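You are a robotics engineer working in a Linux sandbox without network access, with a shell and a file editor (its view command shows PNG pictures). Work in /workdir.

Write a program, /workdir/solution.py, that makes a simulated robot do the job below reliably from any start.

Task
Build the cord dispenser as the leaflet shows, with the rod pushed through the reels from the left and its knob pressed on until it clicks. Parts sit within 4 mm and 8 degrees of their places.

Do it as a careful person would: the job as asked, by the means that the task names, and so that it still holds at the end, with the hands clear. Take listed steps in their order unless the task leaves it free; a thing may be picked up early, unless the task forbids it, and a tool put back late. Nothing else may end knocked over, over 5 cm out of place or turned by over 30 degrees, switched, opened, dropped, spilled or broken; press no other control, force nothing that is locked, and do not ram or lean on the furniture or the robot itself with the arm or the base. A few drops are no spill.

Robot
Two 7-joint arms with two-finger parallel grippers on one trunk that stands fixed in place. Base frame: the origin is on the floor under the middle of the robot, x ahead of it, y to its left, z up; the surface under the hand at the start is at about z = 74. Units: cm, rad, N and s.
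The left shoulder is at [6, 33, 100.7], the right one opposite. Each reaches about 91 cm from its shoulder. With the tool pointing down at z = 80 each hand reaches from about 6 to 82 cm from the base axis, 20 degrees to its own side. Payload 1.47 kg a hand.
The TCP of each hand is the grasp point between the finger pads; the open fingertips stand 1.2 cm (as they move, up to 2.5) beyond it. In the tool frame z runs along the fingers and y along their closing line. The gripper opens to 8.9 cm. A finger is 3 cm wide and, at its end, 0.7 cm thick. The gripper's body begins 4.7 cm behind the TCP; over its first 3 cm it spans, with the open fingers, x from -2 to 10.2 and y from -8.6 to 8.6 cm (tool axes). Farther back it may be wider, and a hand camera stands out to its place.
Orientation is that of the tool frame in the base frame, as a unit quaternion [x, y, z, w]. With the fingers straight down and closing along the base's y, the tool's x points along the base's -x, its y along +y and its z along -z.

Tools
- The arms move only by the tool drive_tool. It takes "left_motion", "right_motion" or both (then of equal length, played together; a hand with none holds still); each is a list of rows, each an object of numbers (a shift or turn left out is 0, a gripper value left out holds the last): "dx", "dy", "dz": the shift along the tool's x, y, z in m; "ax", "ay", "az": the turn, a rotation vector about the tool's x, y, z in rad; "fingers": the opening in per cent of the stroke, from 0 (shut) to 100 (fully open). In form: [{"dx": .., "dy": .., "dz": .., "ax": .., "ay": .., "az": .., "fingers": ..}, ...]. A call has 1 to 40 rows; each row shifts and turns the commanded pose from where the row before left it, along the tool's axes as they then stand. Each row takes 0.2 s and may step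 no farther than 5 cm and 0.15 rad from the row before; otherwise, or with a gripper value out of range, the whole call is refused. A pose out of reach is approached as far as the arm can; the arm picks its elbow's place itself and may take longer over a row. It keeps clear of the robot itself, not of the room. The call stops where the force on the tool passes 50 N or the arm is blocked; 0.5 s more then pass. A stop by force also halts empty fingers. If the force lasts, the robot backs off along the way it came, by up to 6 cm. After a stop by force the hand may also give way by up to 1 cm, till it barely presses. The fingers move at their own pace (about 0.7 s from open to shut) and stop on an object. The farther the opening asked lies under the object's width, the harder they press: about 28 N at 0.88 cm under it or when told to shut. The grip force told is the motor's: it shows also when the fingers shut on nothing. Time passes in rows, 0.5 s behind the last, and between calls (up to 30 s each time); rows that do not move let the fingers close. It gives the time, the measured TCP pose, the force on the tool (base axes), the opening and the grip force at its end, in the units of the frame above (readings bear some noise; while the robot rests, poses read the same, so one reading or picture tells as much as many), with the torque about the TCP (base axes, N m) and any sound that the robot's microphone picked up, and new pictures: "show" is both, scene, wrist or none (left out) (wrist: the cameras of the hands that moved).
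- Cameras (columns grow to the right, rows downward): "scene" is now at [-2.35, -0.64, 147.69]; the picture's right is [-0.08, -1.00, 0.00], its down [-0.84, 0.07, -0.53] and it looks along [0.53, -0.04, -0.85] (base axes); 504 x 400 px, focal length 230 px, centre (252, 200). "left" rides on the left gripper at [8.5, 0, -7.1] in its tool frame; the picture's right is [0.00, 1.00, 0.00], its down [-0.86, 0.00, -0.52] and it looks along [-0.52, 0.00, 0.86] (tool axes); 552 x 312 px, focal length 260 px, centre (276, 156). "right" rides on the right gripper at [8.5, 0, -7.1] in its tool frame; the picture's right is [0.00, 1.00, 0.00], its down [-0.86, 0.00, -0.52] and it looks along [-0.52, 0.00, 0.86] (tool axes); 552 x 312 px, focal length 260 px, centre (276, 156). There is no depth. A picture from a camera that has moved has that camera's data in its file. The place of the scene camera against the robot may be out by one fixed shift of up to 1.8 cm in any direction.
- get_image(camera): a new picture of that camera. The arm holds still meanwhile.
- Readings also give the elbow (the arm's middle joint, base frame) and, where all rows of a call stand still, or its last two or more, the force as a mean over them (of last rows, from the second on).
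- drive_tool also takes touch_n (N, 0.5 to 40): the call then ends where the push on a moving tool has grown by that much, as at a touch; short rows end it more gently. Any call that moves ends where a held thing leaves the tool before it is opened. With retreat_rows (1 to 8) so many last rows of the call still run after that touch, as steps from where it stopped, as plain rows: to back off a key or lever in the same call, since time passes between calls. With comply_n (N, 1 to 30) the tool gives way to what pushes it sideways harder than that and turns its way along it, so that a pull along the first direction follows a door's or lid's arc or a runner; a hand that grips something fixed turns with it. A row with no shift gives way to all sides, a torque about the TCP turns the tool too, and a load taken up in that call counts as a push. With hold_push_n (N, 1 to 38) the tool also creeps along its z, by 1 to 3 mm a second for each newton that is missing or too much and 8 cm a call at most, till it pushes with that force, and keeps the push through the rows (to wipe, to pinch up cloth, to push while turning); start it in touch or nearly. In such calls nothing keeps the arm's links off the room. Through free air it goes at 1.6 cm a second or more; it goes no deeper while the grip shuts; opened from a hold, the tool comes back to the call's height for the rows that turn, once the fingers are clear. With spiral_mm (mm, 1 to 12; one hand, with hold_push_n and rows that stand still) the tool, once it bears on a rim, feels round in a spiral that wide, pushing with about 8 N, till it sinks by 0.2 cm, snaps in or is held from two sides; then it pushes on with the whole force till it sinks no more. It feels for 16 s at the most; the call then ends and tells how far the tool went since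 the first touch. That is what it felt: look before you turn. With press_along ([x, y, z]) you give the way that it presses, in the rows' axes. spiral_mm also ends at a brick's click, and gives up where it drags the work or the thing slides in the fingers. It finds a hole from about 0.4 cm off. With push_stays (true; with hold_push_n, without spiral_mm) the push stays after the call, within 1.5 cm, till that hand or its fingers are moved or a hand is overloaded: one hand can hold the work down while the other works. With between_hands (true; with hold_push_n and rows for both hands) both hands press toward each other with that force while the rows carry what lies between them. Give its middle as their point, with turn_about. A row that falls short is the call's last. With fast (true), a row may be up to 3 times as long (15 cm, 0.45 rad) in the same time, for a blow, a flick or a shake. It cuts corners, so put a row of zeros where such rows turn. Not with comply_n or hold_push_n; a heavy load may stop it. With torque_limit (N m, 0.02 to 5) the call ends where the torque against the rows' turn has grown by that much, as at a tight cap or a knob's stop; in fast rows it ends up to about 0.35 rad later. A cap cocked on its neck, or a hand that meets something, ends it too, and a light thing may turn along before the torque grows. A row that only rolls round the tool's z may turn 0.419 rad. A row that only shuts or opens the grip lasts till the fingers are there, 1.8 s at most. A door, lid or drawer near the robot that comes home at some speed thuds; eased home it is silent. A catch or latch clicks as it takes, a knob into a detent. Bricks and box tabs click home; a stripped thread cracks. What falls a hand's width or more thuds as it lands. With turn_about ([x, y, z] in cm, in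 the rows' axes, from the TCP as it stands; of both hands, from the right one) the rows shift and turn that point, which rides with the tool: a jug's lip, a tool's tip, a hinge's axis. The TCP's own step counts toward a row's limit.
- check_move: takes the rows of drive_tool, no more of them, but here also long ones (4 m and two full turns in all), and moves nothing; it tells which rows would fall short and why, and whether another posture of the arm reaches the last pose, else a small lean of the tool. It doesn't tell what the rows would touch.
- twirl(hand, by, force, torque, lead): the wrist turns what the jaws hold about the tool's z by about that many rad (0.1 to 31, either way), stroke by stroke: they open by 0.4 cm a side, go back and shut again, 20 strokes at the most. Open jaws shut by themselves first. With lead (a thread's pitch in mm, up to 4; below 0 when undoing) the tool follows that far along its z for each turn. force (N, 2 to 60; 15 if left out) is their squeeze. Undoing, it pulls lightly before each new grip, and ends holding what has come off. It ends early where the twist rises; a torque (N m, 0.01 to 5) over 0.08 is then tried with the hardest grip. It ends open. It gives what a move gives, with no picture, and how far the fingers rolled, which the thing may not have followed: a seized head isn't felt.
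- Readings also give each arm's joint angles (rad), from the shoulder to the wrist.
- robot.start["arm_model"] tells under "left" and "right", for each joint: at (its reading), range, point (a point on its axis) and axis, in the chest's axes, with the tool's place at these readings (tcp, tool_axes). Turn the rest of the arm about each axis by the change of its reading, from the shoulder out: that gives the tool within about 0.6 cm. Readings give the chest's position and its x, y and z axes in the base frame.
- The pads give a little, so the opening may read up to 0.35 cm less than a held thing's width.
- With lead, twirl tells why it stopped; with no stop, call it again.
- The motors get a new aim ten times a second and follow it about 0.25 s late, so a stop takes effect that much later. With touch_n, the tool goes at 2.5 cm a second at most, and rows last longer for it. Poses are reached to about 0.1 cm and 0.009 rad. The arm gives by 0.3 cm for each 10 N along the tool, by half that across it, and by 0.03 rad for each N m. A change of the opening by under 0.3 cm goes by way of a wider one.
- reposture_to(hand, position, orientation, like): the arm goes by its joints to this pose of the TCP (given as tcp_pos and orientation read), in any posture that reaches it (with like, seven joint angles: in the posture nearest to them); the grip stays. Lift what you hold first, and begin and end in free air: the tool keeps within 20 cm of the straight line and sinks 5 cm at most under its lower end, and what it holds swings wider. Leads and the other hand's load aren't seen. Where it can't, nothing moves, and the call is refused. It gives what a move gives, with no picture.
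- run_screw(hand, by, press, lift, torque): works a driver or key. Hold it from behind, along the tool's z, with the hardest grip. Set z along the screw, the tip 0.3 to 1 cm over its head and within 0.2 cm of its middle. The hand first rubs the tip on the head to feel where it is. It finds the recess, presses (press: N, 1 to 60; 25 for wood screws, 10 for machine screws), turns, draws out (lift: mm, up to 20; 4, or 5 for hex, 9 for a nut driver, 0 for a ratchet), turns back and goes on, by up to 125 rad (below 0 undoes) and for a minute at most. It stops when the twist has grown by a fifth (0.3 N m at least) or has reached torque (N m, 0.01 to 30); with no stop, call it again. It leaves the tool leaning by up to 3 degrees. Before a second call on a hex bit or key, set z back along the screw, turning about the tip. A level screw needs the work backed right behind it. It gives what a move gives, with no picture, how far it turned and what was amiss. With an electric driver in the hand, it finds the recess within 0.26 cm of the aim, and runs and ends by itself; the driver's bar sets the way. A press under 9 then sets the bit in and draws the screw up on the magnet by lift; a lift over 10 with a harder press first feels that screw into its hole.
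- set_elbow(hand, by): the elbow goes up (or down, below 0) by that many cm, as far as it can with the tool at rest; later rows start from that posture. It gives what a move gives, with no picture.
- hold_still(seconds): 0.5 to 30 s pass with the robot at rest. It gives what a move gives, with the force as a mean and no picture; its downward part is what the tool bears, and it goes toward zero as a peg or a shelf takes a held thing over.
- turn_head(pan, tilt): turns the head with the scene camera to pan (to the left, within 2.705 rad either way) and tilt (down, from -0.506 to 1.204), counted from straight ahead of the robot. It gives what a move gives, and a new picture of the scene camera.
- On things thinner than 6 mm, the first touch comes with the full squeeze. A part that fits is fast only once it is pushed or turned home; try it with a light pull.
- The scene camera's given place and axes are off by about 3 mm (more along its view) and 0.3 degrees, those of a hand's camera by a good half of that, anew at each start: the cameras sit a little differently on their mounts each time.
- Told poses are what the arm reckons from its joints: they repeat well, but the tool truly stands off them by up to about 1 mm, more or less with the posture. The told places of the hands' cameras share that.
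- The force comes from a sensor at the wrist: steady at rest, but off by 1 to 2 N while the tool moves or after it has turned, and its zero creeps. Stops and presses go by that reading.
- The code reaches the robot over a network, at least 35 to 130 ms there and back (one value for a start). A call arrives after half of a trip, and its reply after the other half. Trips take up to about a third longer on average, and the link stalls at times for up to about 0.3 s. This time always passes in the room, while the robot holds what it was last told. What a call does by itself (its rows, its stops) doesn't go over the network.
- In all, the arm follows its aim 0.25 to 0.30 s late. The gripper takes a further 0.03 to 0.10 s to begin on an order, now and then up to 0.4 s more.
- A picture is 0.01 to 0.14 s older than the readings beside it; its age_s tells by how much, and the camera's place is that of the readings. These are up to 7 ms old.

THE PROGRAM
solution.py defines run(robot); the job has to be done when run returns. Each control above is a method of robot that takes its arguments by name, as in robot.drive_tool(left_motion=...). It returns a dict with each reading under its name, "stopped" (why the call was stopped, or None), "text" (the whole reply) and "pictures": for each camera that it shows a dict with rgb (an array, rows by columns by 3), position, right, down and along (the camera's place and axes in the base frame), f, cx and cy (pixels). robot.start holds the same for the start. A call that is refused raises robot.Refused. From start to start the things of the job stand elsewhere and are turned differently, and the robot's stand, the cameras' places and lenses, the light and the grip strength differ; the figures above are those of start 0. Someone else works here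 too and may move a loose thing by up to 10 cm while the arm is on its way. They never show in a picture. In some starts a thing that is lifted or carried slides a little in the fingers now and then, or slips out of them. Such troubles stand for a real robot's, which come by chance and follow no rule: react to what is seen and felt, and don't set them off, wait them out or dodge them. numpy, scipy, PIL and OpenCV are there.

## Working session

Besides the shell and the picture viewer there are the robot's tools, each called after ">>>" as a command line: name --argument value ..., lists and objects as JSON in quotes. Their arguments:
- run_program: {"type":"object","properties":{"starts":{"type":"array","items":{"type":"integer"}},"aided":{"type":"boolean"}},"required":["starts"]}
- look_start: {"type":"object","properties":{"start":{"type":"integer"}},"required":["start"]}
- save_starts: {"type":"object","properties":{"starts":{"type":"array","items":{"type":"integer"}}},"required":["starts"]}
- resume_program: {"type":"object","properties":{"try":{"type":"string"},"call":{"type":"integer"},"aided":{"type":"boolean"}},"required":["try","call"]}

Start 0 reads:
time_s: 0.0
left_tcp_pos: [41.28, 20.86, 106.07]
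left_orientation: [0.0, 1.0, 0.0, -0.001]
left_force: [0.0, 0.0, 0.0]
left_ft_torque: [0.0, 0.0, 0.0]
left_opening: 8.87
left_grasp_force: 0.0
left_joint angles: [0.658, -0.374, -0.269, 2.129, -0.099, 1.377, -2.716]
left_elbow: [2.11, 37.81, 129.82]
right_tcp_pos: [42.9, -17.31, 101.15]
right_orientation: [0.001, 1.0, 0.003, -0.001]
right_force: [0.0, 0.0, 0.0]
right_ft_torque: [0.0, 0.0, 0.0]
right_opening: 8.87
right_grasp_force: 0.0
right_joint angles: [1.436, -0.438, -0.887, 2.166, -0.344, 1.278, -2.438]
right_elbow: [8.81, -42.87, 128.59]
chest position: [-0.02, -0.01, 100.69]
chest axes: [[1.0, 0.0004, 0.0], [-0.0004, 1.0, 0.0], [0.0, 0.0, 1.0]]
head pan, tilt: [-0.08, 1.009]
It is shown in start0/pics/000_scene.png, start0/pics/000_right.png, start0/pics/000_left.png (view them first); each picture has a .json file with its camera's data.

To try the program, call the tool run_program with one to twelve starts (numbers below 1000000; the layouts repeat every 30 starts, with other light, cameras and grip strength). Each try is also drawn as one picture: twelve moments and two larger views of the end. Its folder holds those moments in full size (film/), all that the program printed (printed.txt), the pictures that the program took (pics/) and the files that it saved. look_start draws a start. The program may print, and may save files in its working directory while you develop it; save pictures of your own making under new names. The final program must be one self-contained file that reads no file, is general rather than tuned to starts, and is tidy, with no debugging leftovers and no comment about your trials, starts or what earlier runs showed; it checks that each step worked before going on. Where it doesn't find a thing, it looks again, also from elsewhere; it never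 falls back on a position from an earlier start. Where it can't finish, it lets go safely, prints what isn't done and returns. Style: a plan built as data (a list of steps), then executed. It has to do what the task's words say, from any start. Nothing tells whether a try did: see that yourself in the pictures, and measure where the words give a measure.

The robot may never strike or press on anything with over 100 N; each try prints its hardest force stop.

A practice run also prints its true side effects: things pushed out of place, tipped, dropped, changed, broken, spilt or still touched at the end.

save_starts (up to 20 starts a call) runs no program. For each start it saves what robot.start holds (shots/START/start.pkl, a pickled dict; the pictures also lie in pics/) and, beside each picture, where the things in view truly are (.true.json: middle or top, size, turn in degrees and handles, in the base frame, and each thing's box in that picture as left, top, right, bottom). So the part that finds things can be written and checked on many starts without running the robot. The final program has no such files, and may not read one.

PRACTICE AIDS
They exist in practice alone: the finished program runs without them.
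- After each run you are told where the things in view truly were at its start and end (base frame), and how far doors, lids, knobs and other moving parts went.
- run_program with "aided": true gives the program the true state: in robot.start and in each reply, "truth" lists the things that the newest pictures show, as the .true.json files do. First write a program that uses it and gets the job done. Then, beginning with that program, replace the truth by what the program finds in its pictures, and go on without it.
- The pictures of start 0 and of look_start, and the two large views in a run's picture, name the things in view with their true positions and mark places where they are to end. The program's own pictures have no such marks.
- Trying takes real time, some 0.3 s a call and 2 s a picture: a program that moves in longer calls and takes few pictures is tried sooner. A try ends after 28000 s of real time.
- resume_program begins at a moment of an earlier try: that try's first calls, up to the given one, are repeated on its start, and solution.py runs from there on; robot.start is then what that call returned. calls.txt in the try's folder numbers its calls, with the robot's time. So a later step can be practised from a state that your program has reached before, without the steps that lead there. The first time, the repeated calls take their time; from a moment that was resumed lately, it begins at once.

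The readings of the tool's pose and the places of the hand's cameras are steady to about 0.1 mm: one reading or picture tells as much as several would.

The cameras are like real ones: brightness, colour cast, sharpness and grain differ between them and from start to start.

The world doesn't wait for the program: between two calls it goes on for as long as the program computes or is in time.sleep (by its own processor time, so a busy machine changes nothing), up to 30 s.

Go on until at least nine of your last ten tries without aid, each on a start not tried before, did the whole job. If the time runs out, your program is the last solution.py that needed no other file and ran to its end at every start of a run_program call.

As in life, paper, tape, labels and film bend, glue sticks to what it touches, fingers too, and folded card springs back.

```bash
cd /workdir; ls -laR . | head -50; cat start0/pics/*.json
```

```text
.:
total 16
drwxr-xr-x  4 agent agent 4096 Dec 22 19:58 .
drwxr-xr-x 22 root  root  4096 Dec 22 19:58 ..
drwxr-xr-x  2 agent agent 4096 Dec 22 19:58 pics
drwxr-xr-x  3 agent agent 4096 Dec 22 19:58 start0

./pics:
total 8
drwxr-xr-x 2 agent agent 4096 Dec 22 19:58 .
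drwxr-xr-x 4 agent agent 4096 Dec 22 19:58 ..

./start0:
total 12
drwxr-xr-x 3 agent agent 4096 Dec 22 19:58 .
drwxr-xr-x 4 agent agent 4096 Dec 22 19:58 ..
drwxr-xr-x 2 agent agent 4096 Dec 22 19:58 pics

./start0/pics:
total 772
drwxr-xr-x 2 agent agent   4096 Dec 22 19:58 .
drwxr-xr-x 3 agent agent   4096 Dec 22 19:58 ..
-rw-r--r-- 1 agent agent    187 Jan  1  1970 000_left.json
-rw-r--r-- 1 agent agent 245236 Jan  1  1970 000_left.png
-rw-r--r-- 1 agent agent    192 Jan  1  1970 000_right.json
-rw-r--r-- 1 agent agent 240786 Jan  1  1970 000_right.png
-rw-r--r-- 1 agent agent    195 Jan  1  1970 000_scene.json
-rw-r--r-- 1 agent agent 281486 Jan  1  1970 000_scene.png
{"position": [32.8, 20.72, 113.11], "right": [-0.0005, 1.0, 0.0007], "down": [0.857, 0.0, 0.5154], "along": [0.5154, 0.0009, -0.857], "f": 259.6, "cx": 276.0, "cy": 156.0, "age_s": 0.049}{"position": [34.39, -17.38, 108.24], "right": [0.0013, 1.0, 0.0048], "down": [0.8572, -0.0035, 0.515], "along": [0.515, 0.0034, -0.8572], "f": 259.6, "cx": 276.0, "cy": 156.0, "age_s": 0.043}{"position": [-2.35, -0.64, 147.69], "right": [-0.0803, -0.9968, 0.0], "down": [-0.8434, 0.068, -0.533], "along": [0.5313, -0.0428, -0.8461], "f": 229.7, "cx": 252.0, "cy": 200.0, "age_s": 0.023}
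```

View /workdir/start0/pics/000_scene.png

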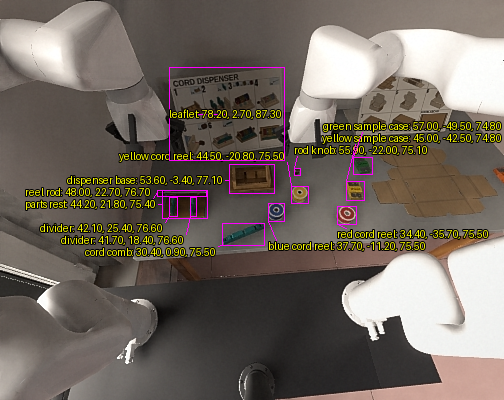

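View /workdir/start0/pics/000_right.png

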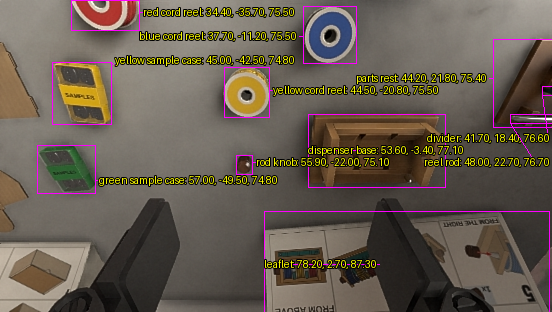

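View /workdir/start0/pics/000_left.png

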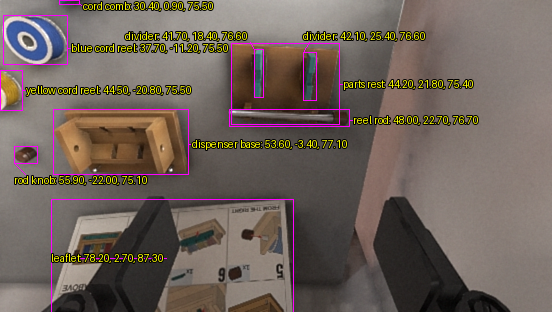

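>>> save_starts --starts '[0,1,2,3,4,5,6,7,8,9,10,11,12,13,14,15,16,17,18,19]'

```text
shots/0: start.pkl, pics/000_scene.true.json, pics/000_right.true.json, pics/000_left.true.json
shots/1: start.pkl, pics/000_scene.true.json, pics/000_right.true.json, pics/000_left.true.json
shots/2: start.pkl, pics/000_scene.true.json, pics/000_right.true.json, pics/000_left.true.json
shots/3: start.pkl, pics/000_scene.true.json, pics/000_right.true.json, pics/000_left.true.json
shots/4: start.pkl, pics/000_scene.true.json, pics/000_right.true.json, pics/000_left.true.json
shots/5: start.pkl, pics/000_scene.true.json, pics/000_right.true.json, pics/000_left.true.json
shots/6: start.pkl, pics/000_scene.true.json, pics/000_right.true.json, pics/000_left.true.json
shots/7: start.pkl, pics/000_scene.true.json, pics/000_right.true.json, pics/000_left.true.json
shots/8: start.pkl, pics/000_scene.true.json, pics/000_right.true.json, pics/000_left.true.json
shots/9: start.pkl, pics/000_scene.true.json, pics/000_right.true.json, pics/000_left.true.json
shots/10: start.pkl, pics/000_scene.true.json, pics/000_right.true.json, pics/000_left.true.json
shots/11: start.pkl, pics/000_scene.true.json, pics/000_right.true.json, pics/000_left.true.json
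shots/12: start.pkl, pics/000_scene.true.json, pics/000_right.true.json, pics/000_left.true.json
shots/13: start.pkl, pics/000_scene.true.json, pics/000_right.true.json, pics/000_left.true.json
shots/14: start.pkl, pics/000_scene.true.json, pics/000_right.true.json, pics/000_left.true.json
shots/15: start.pkl, pics/000_scene.true.json, pics/000_right.true.json, pics/000_left.true.json
shots/16: start.pkl, pics/000_scene.true.json, pics/000_right.true.json, pics/000_left.true.json
shots/17: start.pkl, pics/000_scene.true.json, pics/000_right.true.json, pics/000_left.true.json
shots/18: start.pkl, pics/000_scene.true.json, pics/000_right.true.json, pics/000_left.true.json
shots/19: start.pkl, pics/000_scene.true.json, pics/000_right.true.json, pics/000_left.true.json
```

```bash
cd /workdir; nproc; free -g; python3 -c "import cv2, scipy, numpy, sys; print(cv2.__version__, scipy.__version__, numpy.__version__, sys.version)"; pip list 2>/dev/null | head -50
```

```text
2
               total        used        free      shared  buff/cache   available
Mem:               3           0           3           0           0           3
Swap:              0           0           0
4.12.0 1.16.1 2.3.5 3.13.15 (main, Aug  5 2026, 12:25:43) [GCC 15.3.0]
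```

>>> save_starts --starts '[20,21,22,23,24,25,26,27,28,29]'

```text
shots/20: start.pkl, pics/000_scene.true.json, pics/000_right.true.json, pics/000_left.true.json
shots/21: start.pkl, pics/000_scene.true.json, pics/000_right.true.json, pics/000_left.true.json
shots/22: start.pkl, pics/000_scene.true.json, pics/000_right.true.json, pics/000_left.true.json
shots/23: start.pkl, pics/000_scene.true.json, pics/000_right.true.json, pics/000_left.true.json
shots/24: start.pkl, pics/000_scene.true.json, pics/000_right.true.json, pics/000_left.true.json
shots/25: start.pkl, pics/000_scene.true.json, pics/000_right.true.json, pics/000_left.true.json
shots/26: start.pkl, pics/000_scene.true.json, pics/000_right.true.json, pics/000_left.true.json
shots/27: start.pkl, pics/000_scene.true.json, pics/000_right.true.json, pics/000_left.true.json
shots/28: start.pkl, pics/000_scene.true.json, pics/000_right.true.json, pics/000_left.true.json
shots/29: start.pkl, pics/000_scene.true.json, pics/000_right.true.json, pics/000_left.true.json
```

```bash
cd /workdir; ls shots/0 shots/0/pics; cat shots/0/pics/000_scene.true.json; echo; python3 -c "
import pickle
s=pickle.load(open('shots/0/start.pkl','rb'))
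for k,v in s.items():
    if k!='pictures': print(k, repr(v)[:3000])
print({k:{a:(b.shape if hasattr(b,'shape') and a=='rgb' else b) for a,b in v.items()} for k,v in s['pictures'].items()})
"
```

```text
shots/0:
pics
start.pkl

shots/0/pics:
000_left.json
000_left.png
000_left.true.json
000_right.json
000_right.png
000_right.true.json
000_scene.json
000_scene.png
000_scene.true.json
{"time_s": 0.0, "things": [{"name": "dispenser base", "centre": [53.6, -3.4, 77.1], "size": [17.0, 11.3, 6.2], "yaw": 90.0, "tilt": 0, "foot_top_z": [74.0, 80.2], "box": [229, 164, 274, 193]}, {"name": "divider", "centre": [42.1, 25.4, 76.6], "size": [0.8, 5.7, 3.7], "yaw": -93.0, "tilt": 0, "foot_top_z": [74.8, 78.5], "box": [169, 197, 177, 216]}, {"name": "divider", "centre": [41.7, 18.4, 76.6], "size": [0.8, 5.7, 3.7], "yaw": -93.0, "tilt": 0, "foot_top_z": [74.8, 78.5], "box": [190, 197, 196, 216]}, {"name": "red cord reel", "centre": [34.4, -35.7, 75.5], "size": [5.6, 5.6, 3.0], "yaw": -68.0, "tilt": 0, "foot_top_z": [74.0, 77.0], "box": [337, 206, 356, 224]}, {"name": "yellow cord reel", "centre": [44.5, -20.8, 75.5], "size": [5.6, 5.6, 3.0], "yaw": -84.0, "tilt": 0, "foot_top_z": [74.0, 77.0], "box": [291, 186, 308, 203]}, {"name": "blue cord reel", "centre": [37.7, -11.2, 75.5], "size": [5.6, 5.6, 3.0], "yaw": -90.0, "tilt": 0, "foot_top_z": [74.0, 77.0], "box": [268, 203, 284, 221]}, {"name": "reel rod", "centre": [48.0, 22.7, 76.7], "size": [2.2, 2.2, 17.8], "yaw": -3.0, "tilt": 90, "foot_top_z": [75.4, 77.9], "box": [157, 190, 206, 196]}, {"name": "cord comb", "centre": [30.4, 0.9, 75.5], "size": [14.8, 1.6, 3.0], "yaw": 109.0, "tilt": 0, "foot_top_z": [74.0, 77.0], "box": [222, 223, 264, 245]}, {"name": "rod knob", "centre": [55.9, -22.0, 75.1], "size": [2.2, 2.2, 2.2], "yaw": -111.0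, "tilt": 0, "foot_top_z": [74.0, 76.2], "box": [294, 168, 300, 175]}, {"name": "parts rest", "centre": [44.2, 21.8, 75.4], "size": [15.0, 11.0, 2.8], "yaw": -93.0, "tilt": 0, "foot_top_z": [74.0, 76.8], "box": [162, 190, 207, 218]}, {"name": "yellow sample case", "centre": [45.0, -42.5, 74.8], "size": [7.6, 4.6, 1.7], "yaw": -6.0, "tilt": 0, "foot_top_z": [74.0, 75.7], "box": [346, 181, 364, 200]}, {"name": "green sample case", "centre": [57.0, -49.5, 74.8], "size": [7.6, 4.6, 1.7], "yaw": 5.0, "tilt": 0, "foot_top_z": [74.0, 75.7], "box": [353, 157, 372, 174]}, {"name": "leaflet", "centre": [78.2, 2.7, 87.3], "size": [42.0, 19.3, 26.5], "yaw": -84.0, "tilt": 0, "foot_top_z": [74.0, 100.5], "box": [169, 67, 284, 160]}]}
stopped None
text 'time_s: 0.0\nleft_tcp_pos: [41.28, 20.86, 106.07]\nleft_orientation: [0.0, 1.0, 0.0, -0.001]\nleft_force: [0.0, 0.0, 0.0]\nleft_ft_torque: [0.0, 0.0, 0.0]\nleft_opening: 8.87\nleft_grasp_force: 0.0\nleft_joint angles: [0.658, -0.374, -0.269, 2.129, -0.099, 1.377, -2.716]\nleft_elbow: [2.11, 37.81, 129.82]\nright_tcp_pos: [42.9, -17.31, 101.15]\nright_orientation: [0.001, 1.0, 0.003, -0.001]\nright_force: [0.0, 0.0, 0.0]\nright_ft_torque: [0.0, 0.0, 0.0]\nright_opening: 8.87\nright_grasp_force: 0.0\nright_joint angles: [1.436, -0.438, -0.887, 2.166, -0.344, 1.278, -2.438]\nright_elbow: [8.81, -42.87, 128.59]\nchest position: [-0.02, -0.01, 100.69]\nchest axes: [[1.0, 0.0004, 0.0], [-0.0004, 1.0, 0.0], [0.0, 0.0, 1.0]]\nhead pan, tilt: [-0.08, 1.009]'
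time_s 0.0
left_tcp_pos [41.28, 20.86, 106.07]
left_orientation [0.0, 1.0, 0.0, -0.001]
left_force [0.0, 0.0, 0.0]
left_ft_torque [0.0, 0.0, 0.0]
left_opening 8.87
left_grasp_force 0.0
left_joint angles [0.658, -0.374, -0.269, 2.129, -0.099, 1.377, -2.716]
left_elbow [2.11, 37.81, 129.82]
right_tcp_pos [42.9, -17.31, 101.15]
right_orientation [0.001, 1.0, 0.003, -0.001]
right_force [0.0, 0.0, 0.0]
right_ft_torque [0.0, 0.0, 0.0]
right_opening 8.87
right_grasp_force 0.0
right_joint angles [1.436, -0.438, -0.887, 2.166, -0.344, 1.278, -2.438]
right_elbow [8.81, -42.87, 128.59]
chest position [-0.02, -0.01, 100.69]
chest axes [[1.0, 0.0004, 0.0], [-0.0004, 1.0, 0.0], [0.0, 0.0, 1.0]]
head pan, tilt [-0.08, 1.009]
arm_model {'left': {'at': [0.65816, -0.37367, -0.2693, 2.1286, -0.09966, 1.37637, -2.71608], 'range': [[-3.05433, 3.05433], [-2.02458, 2.05949], [-3.05433, 3.05433], [-0.05236, 3.15905], [-3.05433, 3.05433], [-1.65806, 3.10669], [-3.05433, 3.05433]], 'point': [[6.0, 33.0, 0.0], [6.0, 33.0, 0.0], [-2.46, 39.54, 27.28], [2.12, 37.77, 29.13], [34.4, 23.96, 30.04], [34.4, 23.96, 30.04], [41.31, 20.83, 20.33]], 'axis': [[0.0, 0.0, -1.0], [0.6117, 0.7911, 0.0], [0.2888, -0.2233, -0.931], [0.3936, 0.9141, -0.0972], [-0.8933, 0.4053, 0.1943], [0.4132, 0.9106, 0.0004], [0.0009, -0.0008, 1.0]], 'slides': [False, False, False, False, False, False, False], 'tcp': [41.3, 20.84, 5.35], 'tool_axes': [[-1.0, 0.0005, 0.0009], [0.0005, 1.0, 0.0008], [-0.0009, 0.0008, -1.0]]}, 'right': {'at': [1.43641, -0.4372, -0.88715, 2.16595, -0.3447, 1.27845, -2.43892], 'range': [[-3.05433, 3.05433], [-2.02458, 2.05949], [-3.05433, 3.05433], [-0.05236, 3.15905], [-3.05433, 3.05433], [-1.65806, 3.10669], [-3.05433, 3.05433]], 'point': [[6.0, -33.0, 0.0], [6.0, -33.0, 0.0], [4.34, -45.3, 26.54], [8.77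, -42.86, 27.95], [37.13, -22.35, 25.11], [37.13, -22.35, 25.11], [42.93, -17.4, 15.43]], 'axis': [[0.0, 0.0, 1.0], [-0.991, 0.134, 0.0], [-0.0567, -0.4196, 0.9059], [-0.5319, 0.7806, 0.3283], [0.7314, 0.6188, -0.2865], [-0.6448, 0.7644, 0.0048], [-0.0017, 0.0049, -1.0]], 'slides': [False, False, False, False, False, False, False], 'tcp': [42.9, -17.33, 0.45], 'tool_axes': [[-1.0, 0.0019, 0.0017], [0.0019, 1.0, 0.0049], [-0.0017, 0.0049, -1.0]]}}
{'scene': {'position': array([ -2.35,  -0.64, 147.69]), 'right': array([-0.0803, -0.9968,  0.    ]), 'down': array([-0.8434,  0.068 , -0.533 ]), 'along': array([ 0.5313, -0.0428, -0.8461]), 'f': 229.7, 'cx': 252.0, 'cy': 200.0, 'age_s': 0.023, 'rgb': (400, 504, 3)}, 'right': {'position': array([ 34.39, -17.38, 108.24]), 'right': array([0.0013, 1.    , 0.0048]), 'down': array([ 0.8572, -0.0035,  0.515 ]), 'along': array([ 0.515 ,  0.0034, -0.8572]), 'f': 259.6, 'cx': 276.0, 'cy': 156.0, 'age_s': 0.043, 'rgb': (312, 552, 3)}, 'left': {'position': array([ 32.8 ,  20.72, 113.11]), 'right': array([-5.e-04,  1.e+00,  7.e-04]), 'down': array([0.857 , 0.    , 0.5154]), 'along': array([ 0.5154,  0.0009, -0.857 ]), 'f': 259.6, 'cx': 276.0, 'cy': 156.0, 'age_s': 0.049, 'rgb': (312, 552, 3)}}
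```

```bash
cd /workdir; python3 -c "
import json
for i in range(30):
    t=json.load(open(f'shots/{i}/pics/000_scene.true.json'))['things']
    print(i)
    for x in t: print('   ',x['name'],x['centre'],x['size'],x['yaw'],x['tilt'], {k:v for k,v in x.items() if k not in ('name','centre','size','yaw','tilt','box','foot_top_z')} or '')
" > all_truth.txt; head -150 all_truth.txt
python3 -c "
from PIL import Image
ims=[Image.open(f'shots/{i}/pics/000_scene.png') for i in range(30)]
for k in range(0,30,12):
    W=Image.new('RGB',(504*4,400*3))
    for j,im in enumerate(ims[k:k+12]): W.paste(im,((j%4)*504,(j//4)*400))
    W.save(f'/tmp/m{k}.png')
"
```

```text
0
    dispenser base [53.6, -3.4, 77.1] [17.0, 11.3, 6.2] 90.0 0 
    divider [42.1, 25.4, 76.6] [0.8, 5.7, 3.7] -93.0 0 
    divider [41.7, 18.4, 76.6] [0.8, 5.7, 3.7] -93.0 0 
    red cord reel [34.4, -35.7, 75.5] [5.6, 5.6, 3.0] -68.0 0 
    yellow cord reel [44.5, -20.8, 75.5] [5.6, 5.6, 3.0] -84.0 0 
    blue cord reel [37.7, -11.2, 75.5] [5.6, 5.6, 3.0] -90.0 0 
    reel rod [48.0, 22.7, 76.7] [2.2, 2.2, 17.8] -3.0 90 
    cord comb [30.4, 0.9, 75.5] [14.8, 1.6, 3.0] 109.0 0 
    rod knob [55.9, -22.0, 75.1] [2.2, 2.2, 2.2] -111.0 0 
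    parts rest [44.2, 21.8, 75.4] [15.0, 11.0, 2.8] -93.0 0 
    yellow sample case [45.0, -42.5, 74.8] [7.6, 4.6, 1.7] -6.0 0 
    green sample case [57.0, -49.5, 74.8] [7.6, 4.6, 1.7] 5.0 0 
    leaflet [78.2, 2.7, 87.3] [42.0, 19.3, 26.5] -84.0 0 
1
    dispenser base [52.8, 0.4, 77.1] [17.0, 11.3, 6.2] -48.0 0 
    divider [44.9, 29.1, 76.6] [0.8, 5.7, 3.7] -129.0 0 
    divider [40.5, 23.6, 76.6] [0.8, 5.7, 3.7] -129.0 0 
    red cord reel [37.9, -18.6, 75.5] [5.6, 5.6, 3.0] 32.0 0 
    yellow cord reel [62.8, -17.0, 75.5] [5.6, 5.6, 3.0] -77.0 0 
    blue cord reel [53.4, -18.5, 75.5] [5.6, 5.6, 3.0] 63.0 0 
    reel rod [48.1, 23.5, 76.7] [2.2, 2.2, 17.8] -39.0 90 
    cord comb [32.7, -1.7, 75.5] [14.8, 1.6, 3.0] -79.0 0 
    rod knob [63.6, -24.4, 75.1] [2.2, 2.2, 2.2] 42.0 0 
    parts rest [44.5, 24.9, 75.4] [15.0, 11.0, 2.8] -129.0 0 
    yellow sample case [50.0, -42.5, 74.8] [7.6, 4.6, 1.7] -6.0 0 
2
    dispenser base [57.0, 4.6, 77.1] [17.0, 11.3, 6.2] 25.0 0 
    divider [45.2, 28.8, 76.6] [0.8, 5.7, 3.7] -117.0 0 
    divider [42.0, 22.5, 76.6] [0.8, 5.7, 3.7] -117.0 0 
    red cord reel [44.3, -25.6, 75.5] [5.6, 5.6, 3.0] -117.0 0 
    yellow cord reel [68.6, -18.3, 75.5] [5.6, 5.6, 3.0] -126.0 0 
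    blue cord reel [46.4, -8.9, 75.5] [5.6, 5.6, 3.0] 81.0 0 
    reel rod [49.4, 23.9, 76.7] [2.2, 2.2, 17.8] -27.0 90 
    cord comb [59.6, -14.9, 75.5] [14.8, 1.6, 3.0] -70.0 0 
    rod knob [61.9, -33.4, 75.1] [2.2, 2.2, 2.2] -180.0 0 
    parts rest [45.6, 24.6, 75.4] [15.0, 11.0, 2.8] -117.0 0 
    yellow sample case [55.0, -37.5, 74.8] [7.6, 4.6, 1.7] -6.0 0 Traceback (most recent call last):
  File "<string>", line 6, in <module>
    for x in t: print('   ',x['name'],x['centre'],x['size'],x['yaw'],x['tilt'], {k:v for k,v in x.items() if k not in ('name','centre','size','yaw','tilt','box','foot_top_z')} or '')
                                                  ~^^^^^^^^
KeyError: 'size'
```

View /tmp/m0.png

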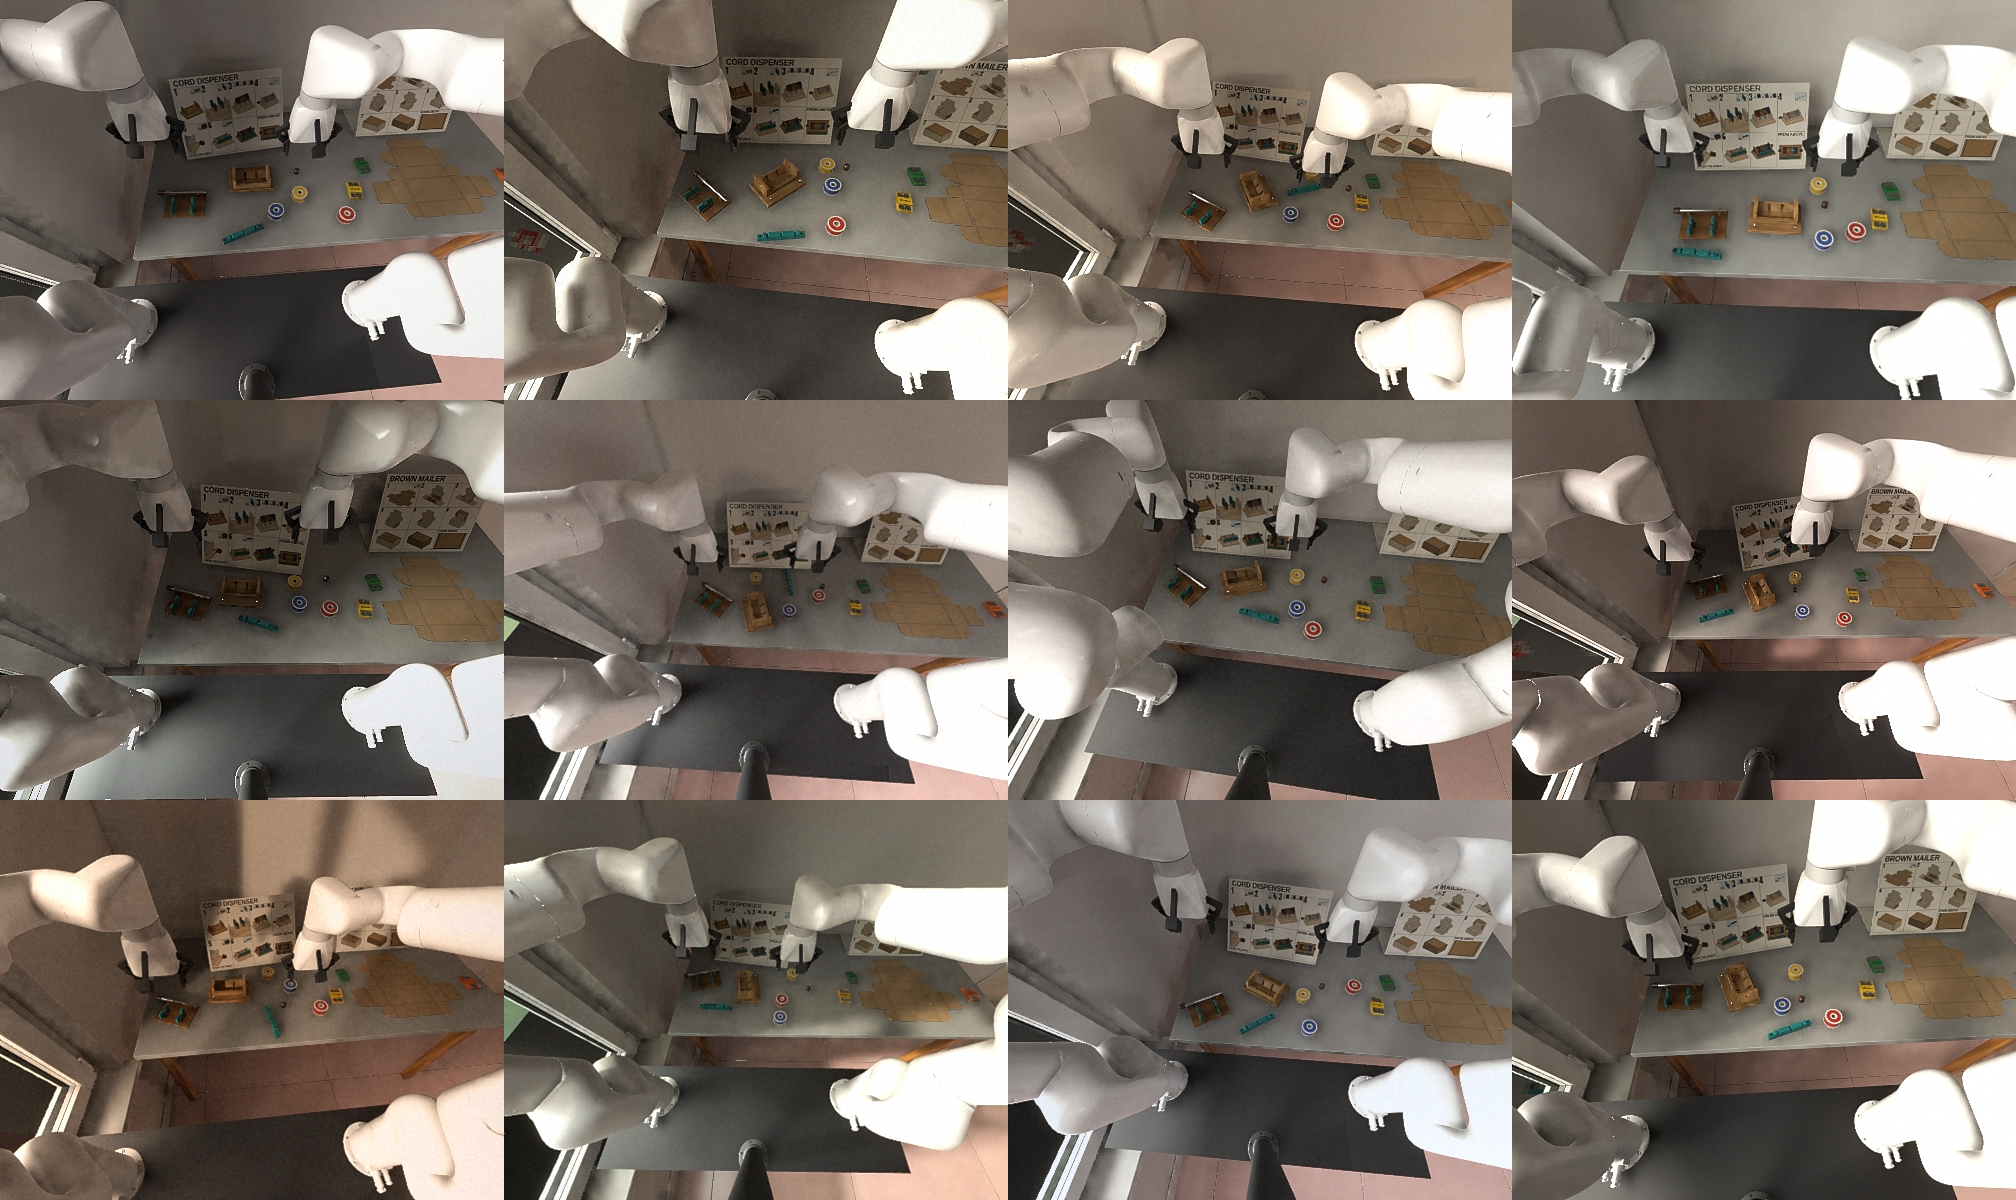

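```bash
cd /workdir; cat > tt.py <<'E'
import json,pickle
for i in range(30):
    d={}
    for c in ('scene','left','right'):
        t=json.load(open(f'shots/{i}/pics/000_{c}.true.json'))['things']
        for x in t:
            d[(x['name'],str(x.get('centre')))]=x
    s=pickle.load(open(f'shots/{i}/start.pkl','rb'))
    out=[]
    for (n,_),x in d.items():
        if n=='divider':continue
        if 'size' not in x: out.append(str(x)); continue
        nm={'dispenser base':'BASE','red cord reel':'R','yellow cord reel':'Y','blue cord reel':'B','reel rod':'rod','cord comb':'comb','rod knob':'knob','parts rest':'rest','yellow sample case':'ys','green sample case':'gs','leaflet':'leaf'}.get(n,n)
        c=x['centre']
        out.append(f"{nm}({c[0]:.0f},{c[1]:.0f}"+(f",z{c[2]}" if nm=='BASE' else '')+(f"|{x['yaw']:.0f}" if nm in('BASE','comb','rod','leaf') else '')+(f" t{x['tilt']}" if x['tilt'] and nm!='rod' else '')+")")
    print(i,' '.join(out))
E
python3 tt.py
```

```text
0 BASE(54,-3,z77.1|90) R(34,-36) Y(44,-21) B(38,-11) rod(48,23|-3) comb(30,1|109) knob(56,-22) rest(44,22) ys(45,-42) gs(57,-50) leaf(78,3|-84)
1 BASE(53,0,z77.1|-48) R(38,-19) Y(63,-17) B(53,-18) rod(48,24|-39) comb(33,-2|-79) knob(64,-24) rest(44,25) ys(50,-42)
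2 BASE(57,5,z77.1|25) R(44,-26) Y(69,-18) B(46,-9) rod(49,24|-27) comb(60,-15|-70) knob(62,-33) rest(46,25) ys(55,-38) {'name': 'brown mailer left inner wall', 'centre': [53.7, -48.6, 74.1], 'handles': [[53.7, -46.2, 74.1]], 'moves': 'turns', 'axis': [1.0, 0.0, 0.0], 'pivot': [53.7, -51.7, 74.1], 'now': 0.0, 'shut_open': [90.0, 0.0], 'box': [0, 113, 68, 177]}
3 BASE(44,-3,z77.1|-92) R(39,-28) Y(58,-18) B(36,-18) rod(45,21|2) comb(31,20|-95) knob(50,-20) rest(41,20) ys(45,-38) leaf(76,7|-87) gs(57,-44) {'name': 'brown mailer left inner wall', 'centre': [43.7, -48.6, 74.1], 'handles': [[43.7, -46.2, 74.1]], 'moves': 'turns', 'axis': [1.0, 0.0, 0.0], 'pivot': [43.7, -51.7, 74.1], 'now': 0.0, 'shut_open': [90.0, 0.0], 'box': [0, 33, 68, 114]} {'name': 'brown mailer left wall top', 'centre': [43.7, -52.0, 74.1], 'moves': 'turns', 'axis': [1.0, 0.0, 0.0], 'pivot': [43.7, -52.4, 74.1], 'now': 0.0, 'shut_open': [90.0, 0.0], 'box': [0, 70, 24, 114]}
4 BASE(47,4,z77.1|-95) R(40,-29) Y(51,-17) B(42,-18) rod(46,24|-17) comb(34,-3|70) knob(54,-30) rest(42,24) leaf(69,-2|-99) ys(40,-42)
5 BASE(40,2,z77.1|-165) R(49,-26) Y(59,3) B(41,-12) rod(49,21|-31) comb(58,-13|-174) knob(56,-29) rest(45,22) ys(45,-42) leaf(77,-4|-89)
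6 BASE(47,13,z77.1|-69) R(29,-14) Y(51,-8) B(37,-8) rod(46,33|-31) comb(33,5|80) knob(52,-19) rest(42,34) leaf(71,16|-90) ys(40,-32) gs(52,-40)
7 BASE(51,1,z77.1|-160) R(37,-35) Y(60,-17) B(40,-18) rod(58,26|17) comb(39,19|-72) knob(53,-16) rest(55,24) leaf(80,-9|-76) ys(50,-42)
8 BASE(67,3,z77.1|-92) R(54,-34) Y(76,-15) B(67,-24) rod(62,24|-21) comb(50,-13|-169) knob(57,-19) ys(60,-42) rest(58,24) {'name': 'brown mailer left inner wall', 'centre': [58.7, -53.6, 74.1], 'handles': [[58.7, -51.2, 74.1]], 'moves': 'turns', 'axis': [1.0, 0.0, 0.0], 'pivot': [58.7, -56.7, 74.1], 'now': 0.0, 'shut_open': [90.0, 0.0], 'box': [13, 114, 89, 178]} gs(72,-50) {'name': 'brown mailer left wall top', 'centre': [58.7, -57.0, 74.1], 'moves': 'turns', 'axis': [1.0, 0.0, 0.0], 'pivot': [58.7, -57.3, 74.1], 'now': 0.0, 'shut_open': [90.0, 0.0], 'box': [8, 114, 48, 178]}
9 BASE(54,4,z77.1|5) R(47,-12) Y(63,-19) B(37,-11) rod(62,28|15) comb(43,18|88) knob(54,-26) rest(59,26) ys(50,-42) leaf(81,3|-98)
10 BASE(45,2,z77.1|62) R(48,-34) Y(42,-13) B(28,-14) rod(36,28|28) comb(28,5|123) knob(48,-21) rest(34,25) ys(40,-42) leaf(72,0|-98) gs(52,-50)
11 BASE(53,4,z77.1|-162) R(38,-27) Y(59,-18) B(44,-11) rod(54,26|-1) comb(35,-13|108) knob(47,-18) rest(51,24) ys(50,-42) leaf(80,4|-79)
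12 BASE(38,2,z77.1|93) R(35,-29) Y(50,-22) B(39,-14) rod(42,21|-1) comb(27,-16|-64) knob(42,-27) rest(38,20) leaf(70,-2|-84) ys(40,-42) gs(52,-50)
13 BASE(60,-3,z77.1|-79) R(51,-34) Y(60,-18) B(40,-12) rod(47,26|5) comb(49,8|83) knob(68,-26) rest(43,24) ys(50,-42)
14 BASE(41,4,z77.1|-88) R(26,-28) Y(41,-19) B(29,-18) rod(54,28|-2) comb(28,9|-60) knob(39,-28) ys(40,-42) rest(50,27) leaf(71,-3|-82) gs(52,-50) {'name': 'brown mailer left inner wall', 'centre': [38.7, -53.6, 74.1], 'handles': [[38.7, -51.2, 74.1]], 'moves': 'turns', 'axis': [1.0, 0.0, 0.0], 'pivot': [38.7, -56.7, 74.1], 'now': 0.0, 'shut_open': [90.0, 0.0], 'box': [0, 0, 36, 46]} {'name': 'brown mailer left wall top', 'centre': [38.7, -57.0, 74.1], 'moves': 'turns', 'axis': [1.0, 0.0, 0.0], 'pivot': [38.7, -57.4, 74.1], 'now': 0.0, 'shut_open': [90.0, 0.0]}
15 BASE(50,1,z77.1|-84) R(43,-33) Y(61,-17) B(48,-20) rod(64,28|6) comb(62,4|98) knob(56,-26) rest(60,26) ys(50,-42)
16 BASE(46,-3,z77.1|101) R(41,-24) Y(50,-18) B(40,-33) rod(46,28|14) comb(30,-3|-39) knob(48,-25) rest(43,26) leaf(65,-10|-89) ys(40,-42)
17 BASE(48,10,z77.1|-18) R(44,-24) Y(52,-4) B(37,-8) rod(43,30|10) comb(32,4|57) knob(51,-27) rest(40,28) ys(45,-38) leaf(75,-1|-92)
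18 BASE(52,6,z77.1|-103) R(35,-19) Y(53,-15) B(36,-6) rod(41,32|21) comb(35,6|35) knob(42,-15) rest(38,29) ys(45,-38) leaf(78,5|-98)
19 BASE(45,-8,z77.1|-166) R(34,-34) Y(46,-26) B(26,-10) rod(51,20|-31) comb(33,5|-16) knob(54,-24) ys(40,-42) gs(52,-50) leaf(70,-11|-92) rest(48,20) {'name': 'brown mailer left inner wall', 'centre': [38.7, -53.6, 74.1], 'handles': [[38.7, -51.3, 74.1]], 'moves': 'turns', 'axis': [1.0, 0.0, 0.0], 'pivot': [38.7, -56.7, 74.1], 'now': 0.0, 'shut_open': [90.0, 0.0], 'box': [73, 0, 127, 8]} {'name': 'brown mailer left wall top', 'centre': [38.7, -57.0, 74.1], 'moves': 'turns', 'axis': [1.0, 0.0, 0.0], 'pivot': [38.7, -57.4, 74.1], 'now': 0.0, 'shut_open': [90.0, 0.0], 'box': [68, 0, 76, 8]} {'name': 'brown mailer left back ear', 'centre': [47.1, -61.6, 74.1], 'handles': [[46.7, -59.8, 74.1]], 'moves': 'turns', 'axis': [1.0, 0.0, 0.0], 'pivot': [47.3, -64.0, 74.1], 'now': 0.0, 'shut_open': [90.0, 0.0], 'box': [19, 14, 74, 63]}
20 BASE(53,6,z77.1|82) R(36,-18) Y(57,-9) B(35,-8) rod(46,37|3) comb(39,18|-72) knob(46,-13) rest(42,36) ys(45,-32) leaf(74,-2|-87) gs(57,-40) {'name': 'brown mailer left inner wall', 'centre': [43.7, -43.6, 74.1], 'handles': [[43.7, -41.3, 74.1]], 'moves': 'turns', 'axis': [1.0, 0.0, 0.0], 'pivot': [43.7, -46.7, 74.1], 'now': 0.0, 'shut_open': [90.0, 0.0], 'box': [9, 23, 88, 102]} {'name': 'brown mailer left wall top', 'centre': [43.7, -47.0, 74.1], 'moves': 'turns', 'axis': [1.0, 0.0, 0.0], 'pivot': [43.7, -47.4, 74.1], 'now': 0.0, 'shut_open': [90.0, 0.0], 'box': [4, 23, 46, 102]}
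21 BASE(58,3,z77.1|-102) R(55,-35) Y(72,-14) B(62,-14) rod(60,25|-16) comb(53,-18|78) knob(55,-28) rest(56,25)
22 BASE(47,4,z77.1|-94) R(39,-28) Y(65,-18) B(34,-4) rod(55,24|2) comb(36,27|-155) knob(57,-33) rest(52,23) leaf(73,12|-103) ys(45,-42)
23 BASE(48,2,z77.1|23) R(48,-33) Y(63,-25) B(52,-17) rod(51,26|5) comb(34,-9|-78) knob(59,-36) rest(47,25) leaf(71,2|-89)
24 BASE(50,9,z77.1|-83) R(43,-16) Y(58,-15) B(41,-6) rod(61,36|28) comb(38,22|103) knob(44,-25) ys(50,-32) rest(58,33) gs(62,-40) {'name': 'brown mailer left inner wall', 'centre': [48.7, -43.6, 74.1], 'handles': [[48.7, -41.3, 74.1]], 'moves': 'turns', 'axis': [1.0, 0.0, 0.0], 'pivot': [48.7, -46.7, 74.1], 'now': 0.0, 'shut_open': [90.0, 0.0], 'box': [0, 65, 73, 139]} {'name': 'brown mailer left wall top', 'centre': [48.7, -47.0, 74.1], 'moves': 'turns', 'axis': [1.0, 0.0, 0.0], 'pivot': [48.7, -47.4, 74.1], 'now': 0.0, 'shut_open': [90.0, 0.0], 'box': [0, 83, 31, 139]}
25 BASE(58,-6,z77.1|9) R(36,-31) Y(58,-23) B(40,-9) rod(55,28|20) comb(49,7|20) knob(67,-29) rest(52,26) ys(50,-42)
26 BASE(48,-3,z77.1|-13) R(43,-35) Y(48,-17) B(31,-16) rod(43,21|-23) comb(28,4|141) knob(56,-16) rest(39,22) ys(40,-42) leaf(72,-3|-98) gs(52,-50)
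27 BASE(45,1,z77.1|-93) R(32,-25) Y(53,-16) B(42,-16) rod(45,32|-7) comb(29,6|75) knob(53,-26) rest(41,31) leaf(65,13|-96) ys(40,-38) gs(52,-44)
28 BASE(41,2,z77.1|78) R(46,-29) Y(44,-20) B(32,-22) rod(36,26|10) comb(40,-10|178) knob(38,-15) rest(32,24) ys(40,-42) leaf(73,-3|-76)
29 BASE(45,-0,z77.1|-90) R(47,-33) Y(51,-16) B(32,-24) rod(39,24|-10) comb(29,-10|-67) knob(44,-18) rest(35,23) leaf(73,4|-98) ys(40,-42)
```

>>> look_start --start 3

```text
time_s: 0.0
left_tcp_pos: [46.5, 22.58, 98.81]
left_orientation: [-0.001, 1.0, 0.0, -0.001]
left_force: [0.0, 0.0, 0.0]
left_ft_torque: [0.0, 0.0, 0.0]
left_opening: 8.88
left_grasp_force: 0.1
left_joint angles: [1.417, -0.389, -1.033, 2.161, -0.354, 1.211, -2.592]
left_elbow: [9.1, 42.19, 128.81]
right_tcp_pos: [43.21, -16.65, 101.38]
right_orientation: [-0.001, 1.0, 0.0, 0.001]
right_force: [0.0, 0.0, 0.0]
right_ft_torque: [0.0, 0.0, 0.0]
right_opening: 8.88
right_grasp_force: 0.0
right_joint angles: [1.443, -0.408, -0.887, 2.147, -0.328, 1.276, -2.445]
right_elbow: [8.97, -41.99, 128.88]
chest position: [-0.0, 0.0, 100.69]
chest axes: [[1.0, 0.0004, 0.0], [-0.0004, 1.0, 0.0], [0.0, 0.0, 1.0]]
head pan, tilt: [0.031, 0.93]
pictures: runs/003_start3/pics/000_scene.png, runs/003_start3/pics/000_right.png, runs/003_start3/pics/000_left.png
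```

```bash
mkdir -p /workdir/dev; cd /workdir; cat > dev/base.py <<'E'
import numpy as np, cv2, pickle
from scipy.spatial.transform import Rotation as Rot

def unit(v):
    v=np.asarray(v,float); return v/np.linalg.norm(v)
def Rz(a): return Rot.from_euler('z',a).as_matrix()
def Ry(a): return Rot.from_euler('y',a).as_matrix()
def Rx(a): return Rot.from_euler('x',a).as_matrix()
DOWN=np.diag([-1.,1,-1])
CAM_P=np.array([8.5,0,-7.1]); CAM_A=unit([-0.515,0,0.857])
class Bot:
    def __init__(s,robot):
        s.r=robot; s.last=robot.start; s.n=0
    def pose(s,h):
        return np.array(s.last[h+'_tcp_pos'],float), Rot.from_quat(s.last[h+'_orientation']).as_matrix()
    def rows(s,h,p1,R1,step=4.5,turn=0.14,fingers=None,start=None):
        p0,R0=start or s.pose(h)
        rv=Rot.from_matrix(R0.T@R1).as_rotvec()
        n=int(max(1,np.ceil(np.linalg.norm(p1-p0)/step),np.ceil(np.linalg.norm(rv)/turn)))
        out=[]
        for i in range(n):
            R=R0@Rot.from_rotvec(rv*i/n).as_matrix()
            d=R.T@(p1-p0)/n/100
            r=dict(dx=d[0],dy=d[1],dz=d[2],ax=rv[0]/n,ay=rv[1]/n,az=rv[2]/n)
            r={k:float(v) for k,v in r.items()}
            if fingers is not None: r['fingers']=float(fingers)
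            out.append(r)
        return out
    def drive(s,h,rows,**k):
        s.last=s.r.drive_tool(**{h+'_motion':rows},**k)
        return s.last
    def go(s,h,p,R,step=4.5,turn=0.14,fingers=None,**k):
        p=np.asarray(p,float)
        rows=s.rows(h,p,R,step,turn,fingers)
        while len(rows)>40:
            s.drive(h,rows[:40]); rows=rows[40:]
        r=s.drive(h,rows,**k)
        q,Q=s.pose(h)
        print(h,'go',p.round(2),'err',(q-p).round(2),round(np.degrees(Rot.from_matrix(R.T@Q).magnitude()),2),r['stopped'],'F',r[h+'_force'],'open',r[h+'_opening'],r[h+'_joint angles'],'t',r['time_s'])
        return r
    def look(s,h,target,R,dist,**k):
        p=np.asarray(target,float)-R@CAM_A*dist-R@CAM_P
        return s.go(h,p,R,show='wrist',**k)
def thing(tr,name):
    tr=tr['things'] if isinstance(tr,dict) else tr
    return [t for t in tr if t['name']==name]
E
cat dev/base.py > solution.py; cat >> solution.py <<'E'
def run(robot):
    b=Bot(robot)
    print(robot.start['truth'])
    L=np.array([76,7,87.3])
    b.go('right',[35,-35,105],DOWN)
    R=Ry(-0.55)@DOWN
    b.look('left',L+[0,0,1],R,36)
    print(b.last['text'])
    for dy in (12,0,-12):
        for dz in (7,-5):
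            b.look('left',L+[dz*0.55,dy,dz]+R@np.array([-.857,0,-.515])*3,R,21)
E
```

```text
(no output)
```

>>> run_program --starts '[3]' --aided true

```text
start 3: the program ran to its end; ended at 13 s after 8 calls; force stops 0; side effects: none; picture: runs/004_start3/film.png
truly, at the start (base frame, cm): dispenser base middle [44.2, -3.2, 77.1], turned -92.0 degrees; divider middle [39.1, 23.6, 76.6], turned -88.0 degrees; divider middle [39.3, 16.6, 76.6], turned -88.0 degrees; red cord reel middle [39.4, -28.5, 75.5], turned 61.0 degrees; yellow cord reel middle [57.9, -18.4, 75.5], turned 24.0 degrees; blue cord reel middle [36.1, -18.0, 75.5], turned 56.0 degrees; reel rod middle [45.1, 21.4, 76.7], turned 2.0 degrees; cord comb middle [30.6, 20.3, 75.5], turned -95.0 degrees; rod knob middle [50.1, -20.1, 75.1], turned -11.0 degrees; parts rest middle [41.4, 20.1, 75.4], turned -88.0 degrees; yellow sample case middle [45.0, -37.5, 74.8], turned -6.0 degrees; leaflet middle [75.9, 6.9, 87.3], turned -87.0 degrees; green sample case middle [57.0, -44.5, 74.8], turned 5.0 degrees; brown mailer left inner wall middle [43.7, -48.6, 74.1], turned to 0.0 degrees (shut 90.0, open 0.0); brown mailer left wall top middle [43.7, -52.0, 74.1], turned to 0.0 degrees (shut 90.0, open 0.0)
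truly, at the end (base frame, cm): dispenser base middle [44.2, -3.2, 77.1], turned -92.0 degrees; divider middle [39.1, 23.6, 76.6], turned -88.0 degrees; divider middle [39.3, 16.6, 76.6], turned -88.0 degrees; red cord reel middle [39.4, -28.5, 75.5], turned 61.0 degrees; yellow cord reel middle [57.9, -18.4, 75.5], turned 24.0 degrees; blue cord reel middle [36.1, -18.0, 75.5], turned 56.0 degrees; reel rod middle [45.1, 21.4, 76.7], turned 2.0 degrees; cord comb middle [30.6, 20.3, 75.5], turned -95.0 degrees; rod knob middle [50.1, -20.1, 75.1], turned -11.0 degrees; leaflet middle [75.9, 6.9, 87.3], turned -87.0 degrees; yellow sample case middle [45.0, -37.5, 74.8], turned -6.0 degrees; brown mailer left inner wall middle [43.7, -48.6, 74.1], turned to 0.0 degrees (shut 90.0, open 0.0); brown mailer left wall top middle [43.7, -52.0, 74.1], turned to 0.0 degrees (shut 90.0, open 0.0); brown mailer left front ear middle [35.3, -56.6, 74.1], turned to -0.0 degrees (shut 90.0, open 0.0); brown mailer left outer wall middle [43.7, -55.5, 74.1], turned to -0.0 degrees (shut 90.0, open 0.0); green sample case middle [57.0, -44.5, 74.8], turned 5.0 degrees
truly, parts that move: brown mailer left inner wall turns from 90 (shut) to 0 (open) degrees: 0 at the start, 0 to 0 on the way, 0 at the end; brown mailer left wall top turns from 90 (shut) to 0 (open) degrees: 0 at the start, 0 to 0 on the way, 0 at the end; brown mailer left front ear turns from 90 (shut) to 0 (open) degrees: -0 at the start, -0 to -0 on the way, -0 at the end; brown mailer left outer wall turns from 90 (shut) to 0 (open) degrees: -0 at the start, -0 to -0 on the way, -0 at the end
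4.8], 'size': [7.6, 4.6, 1.7], 'yaw': 5.0, 'tilt': 0, 'foot_top_z': [74.0, 75.7]}, {'name': 'brown mailer left inner wall', 'centre': [43.7, -48.6, 74.1], 'handles': [[43.7, -46.2, 74.1]], 'moves': 'turns', 'axis': [1.0, 0.0, 0.0], 'pivot': [43.7, -51.7, 74.1], 'now': 0.0, 'shut_open': [90.0, 0.0]}, {'name': 'brown mailer left wall top', 'centre': [43.7, -52.0, 74.1], 'moves': 'turns', 'axis': [1.0, 0.0, 0.0], 'pivot': [43.7, -52.4, 74.1], 'now': 0.0, 'shut_open': [90.0, 0.0]}]
right go [ 35. -35. 105.] err [-0.11 -0.04  0.06] 0.41 None F [-0.3, -0.4, 0.1] open 8.88 [1.045, -0.981, -0.688, 2.334, -0.557, 1.644, -2.576] t 1.6
left go [ 55.02   7.   103.3 ] err [-0.    0.04  0.05] 0.41 None F [0.7, 0.2, -0.1] open 8.88 [1.44, -0.079, -0.853, 2.079, -0.543, 0.712, -2.218] t 3.2
time_s: 3.2
left_tcp_pos: [55.02, 7.04, 103.35]
left_orientation: [-0.003, 0.963, -0.001, 0.27]
left_force: [0.7, 0.2, -0.1]
left_ft_torque: [-0.02, 0.06, 0.0]
left_opening: 8.88
left_grasp_force: 0.1
left_joint angles: [1.44, -0.079, -0.853, 2.079, -0.543, 0.712, -2.218]
left_elbow: [10.11, 32.42, 130.2]
right_tcp_pos: [34.96, -34.96, 105.03]
right_orientation: [0.0, 1.0, 0.0, 0.001]
right_force: [0.1, 0.1, 0.1]
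right_ft_torque: [-0.01, 0.02, 0.0]
right_opening: 8.88
right_grasp_force: 0.0
right_joint angles: [1.047, -0.974, -0.688, 2.33, -0.557, 1.646, -2.576]
right_elbow: [-2.11, -53.7, 120.49]
left joints allow a turn about the tool's z of: [0.873, -5.236]
chest position: [-0.0, 0.01, 100.69]
chest axes: [[1.0, 0.0, -0.0001], [0.0, 1.0, -0.0001], [0.0001, 0.0001, 1.0]]
head pan, tilt: [0.031, 0.93]
left go [ 73.56  19.   105.04] err [ 0.09 -0.18  0.02] 0.46 None F [0.3, 0.1, -0.1] open 8.88 [0.803, 0.438, -0.702, 1.55, 0.246, 0.712, -3.065] t 5.0
left go [66.96 19.   93.04] err [-0.02  0.03  0.03] 0.46 None F [0.2, -0.1, 0.0] open 8.88 [0.777, 0.312, -0.553, 2.039, 0.016, 0.302, -2.864] t 6.6
left go [ 73.56   7.   105.04] err [ 0.04 -0.03 -0.02] 0.41 None F [0.0, -0.5, 0.2] open 8.88 [0.75, 0.545, -0.464, 1.323, 0.045, 0.81, -2.754] t 8.4
left go [66.96  7.   93.04] err [-0.02  0.14  0.07] 0.06 None F [-0.3, 0.2, 0.0] open 8.88 [0.925, 0.443, -0.538, 1.845, -0.068, 0.414, -2.599] t 9.8
left go [ 73.56  -5.   105.04] err [-0.01 -0.06 -0.16] 0.14 None F [0.3, -0.2, -0.1] open 8.88 [0.78, 0.866, -0.445, 0.78, 0.059, 1.066, -2.595] t 11.6
left go [66.96 -5.   93.04] err [0.02 0.02 0.12] 0.17 None F [0.3, -0.2, 0.3] open 8.88 [1.026, 0.661, -0.529, 1.504, -0.031, 0.595, -2.452] t 13.0
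```

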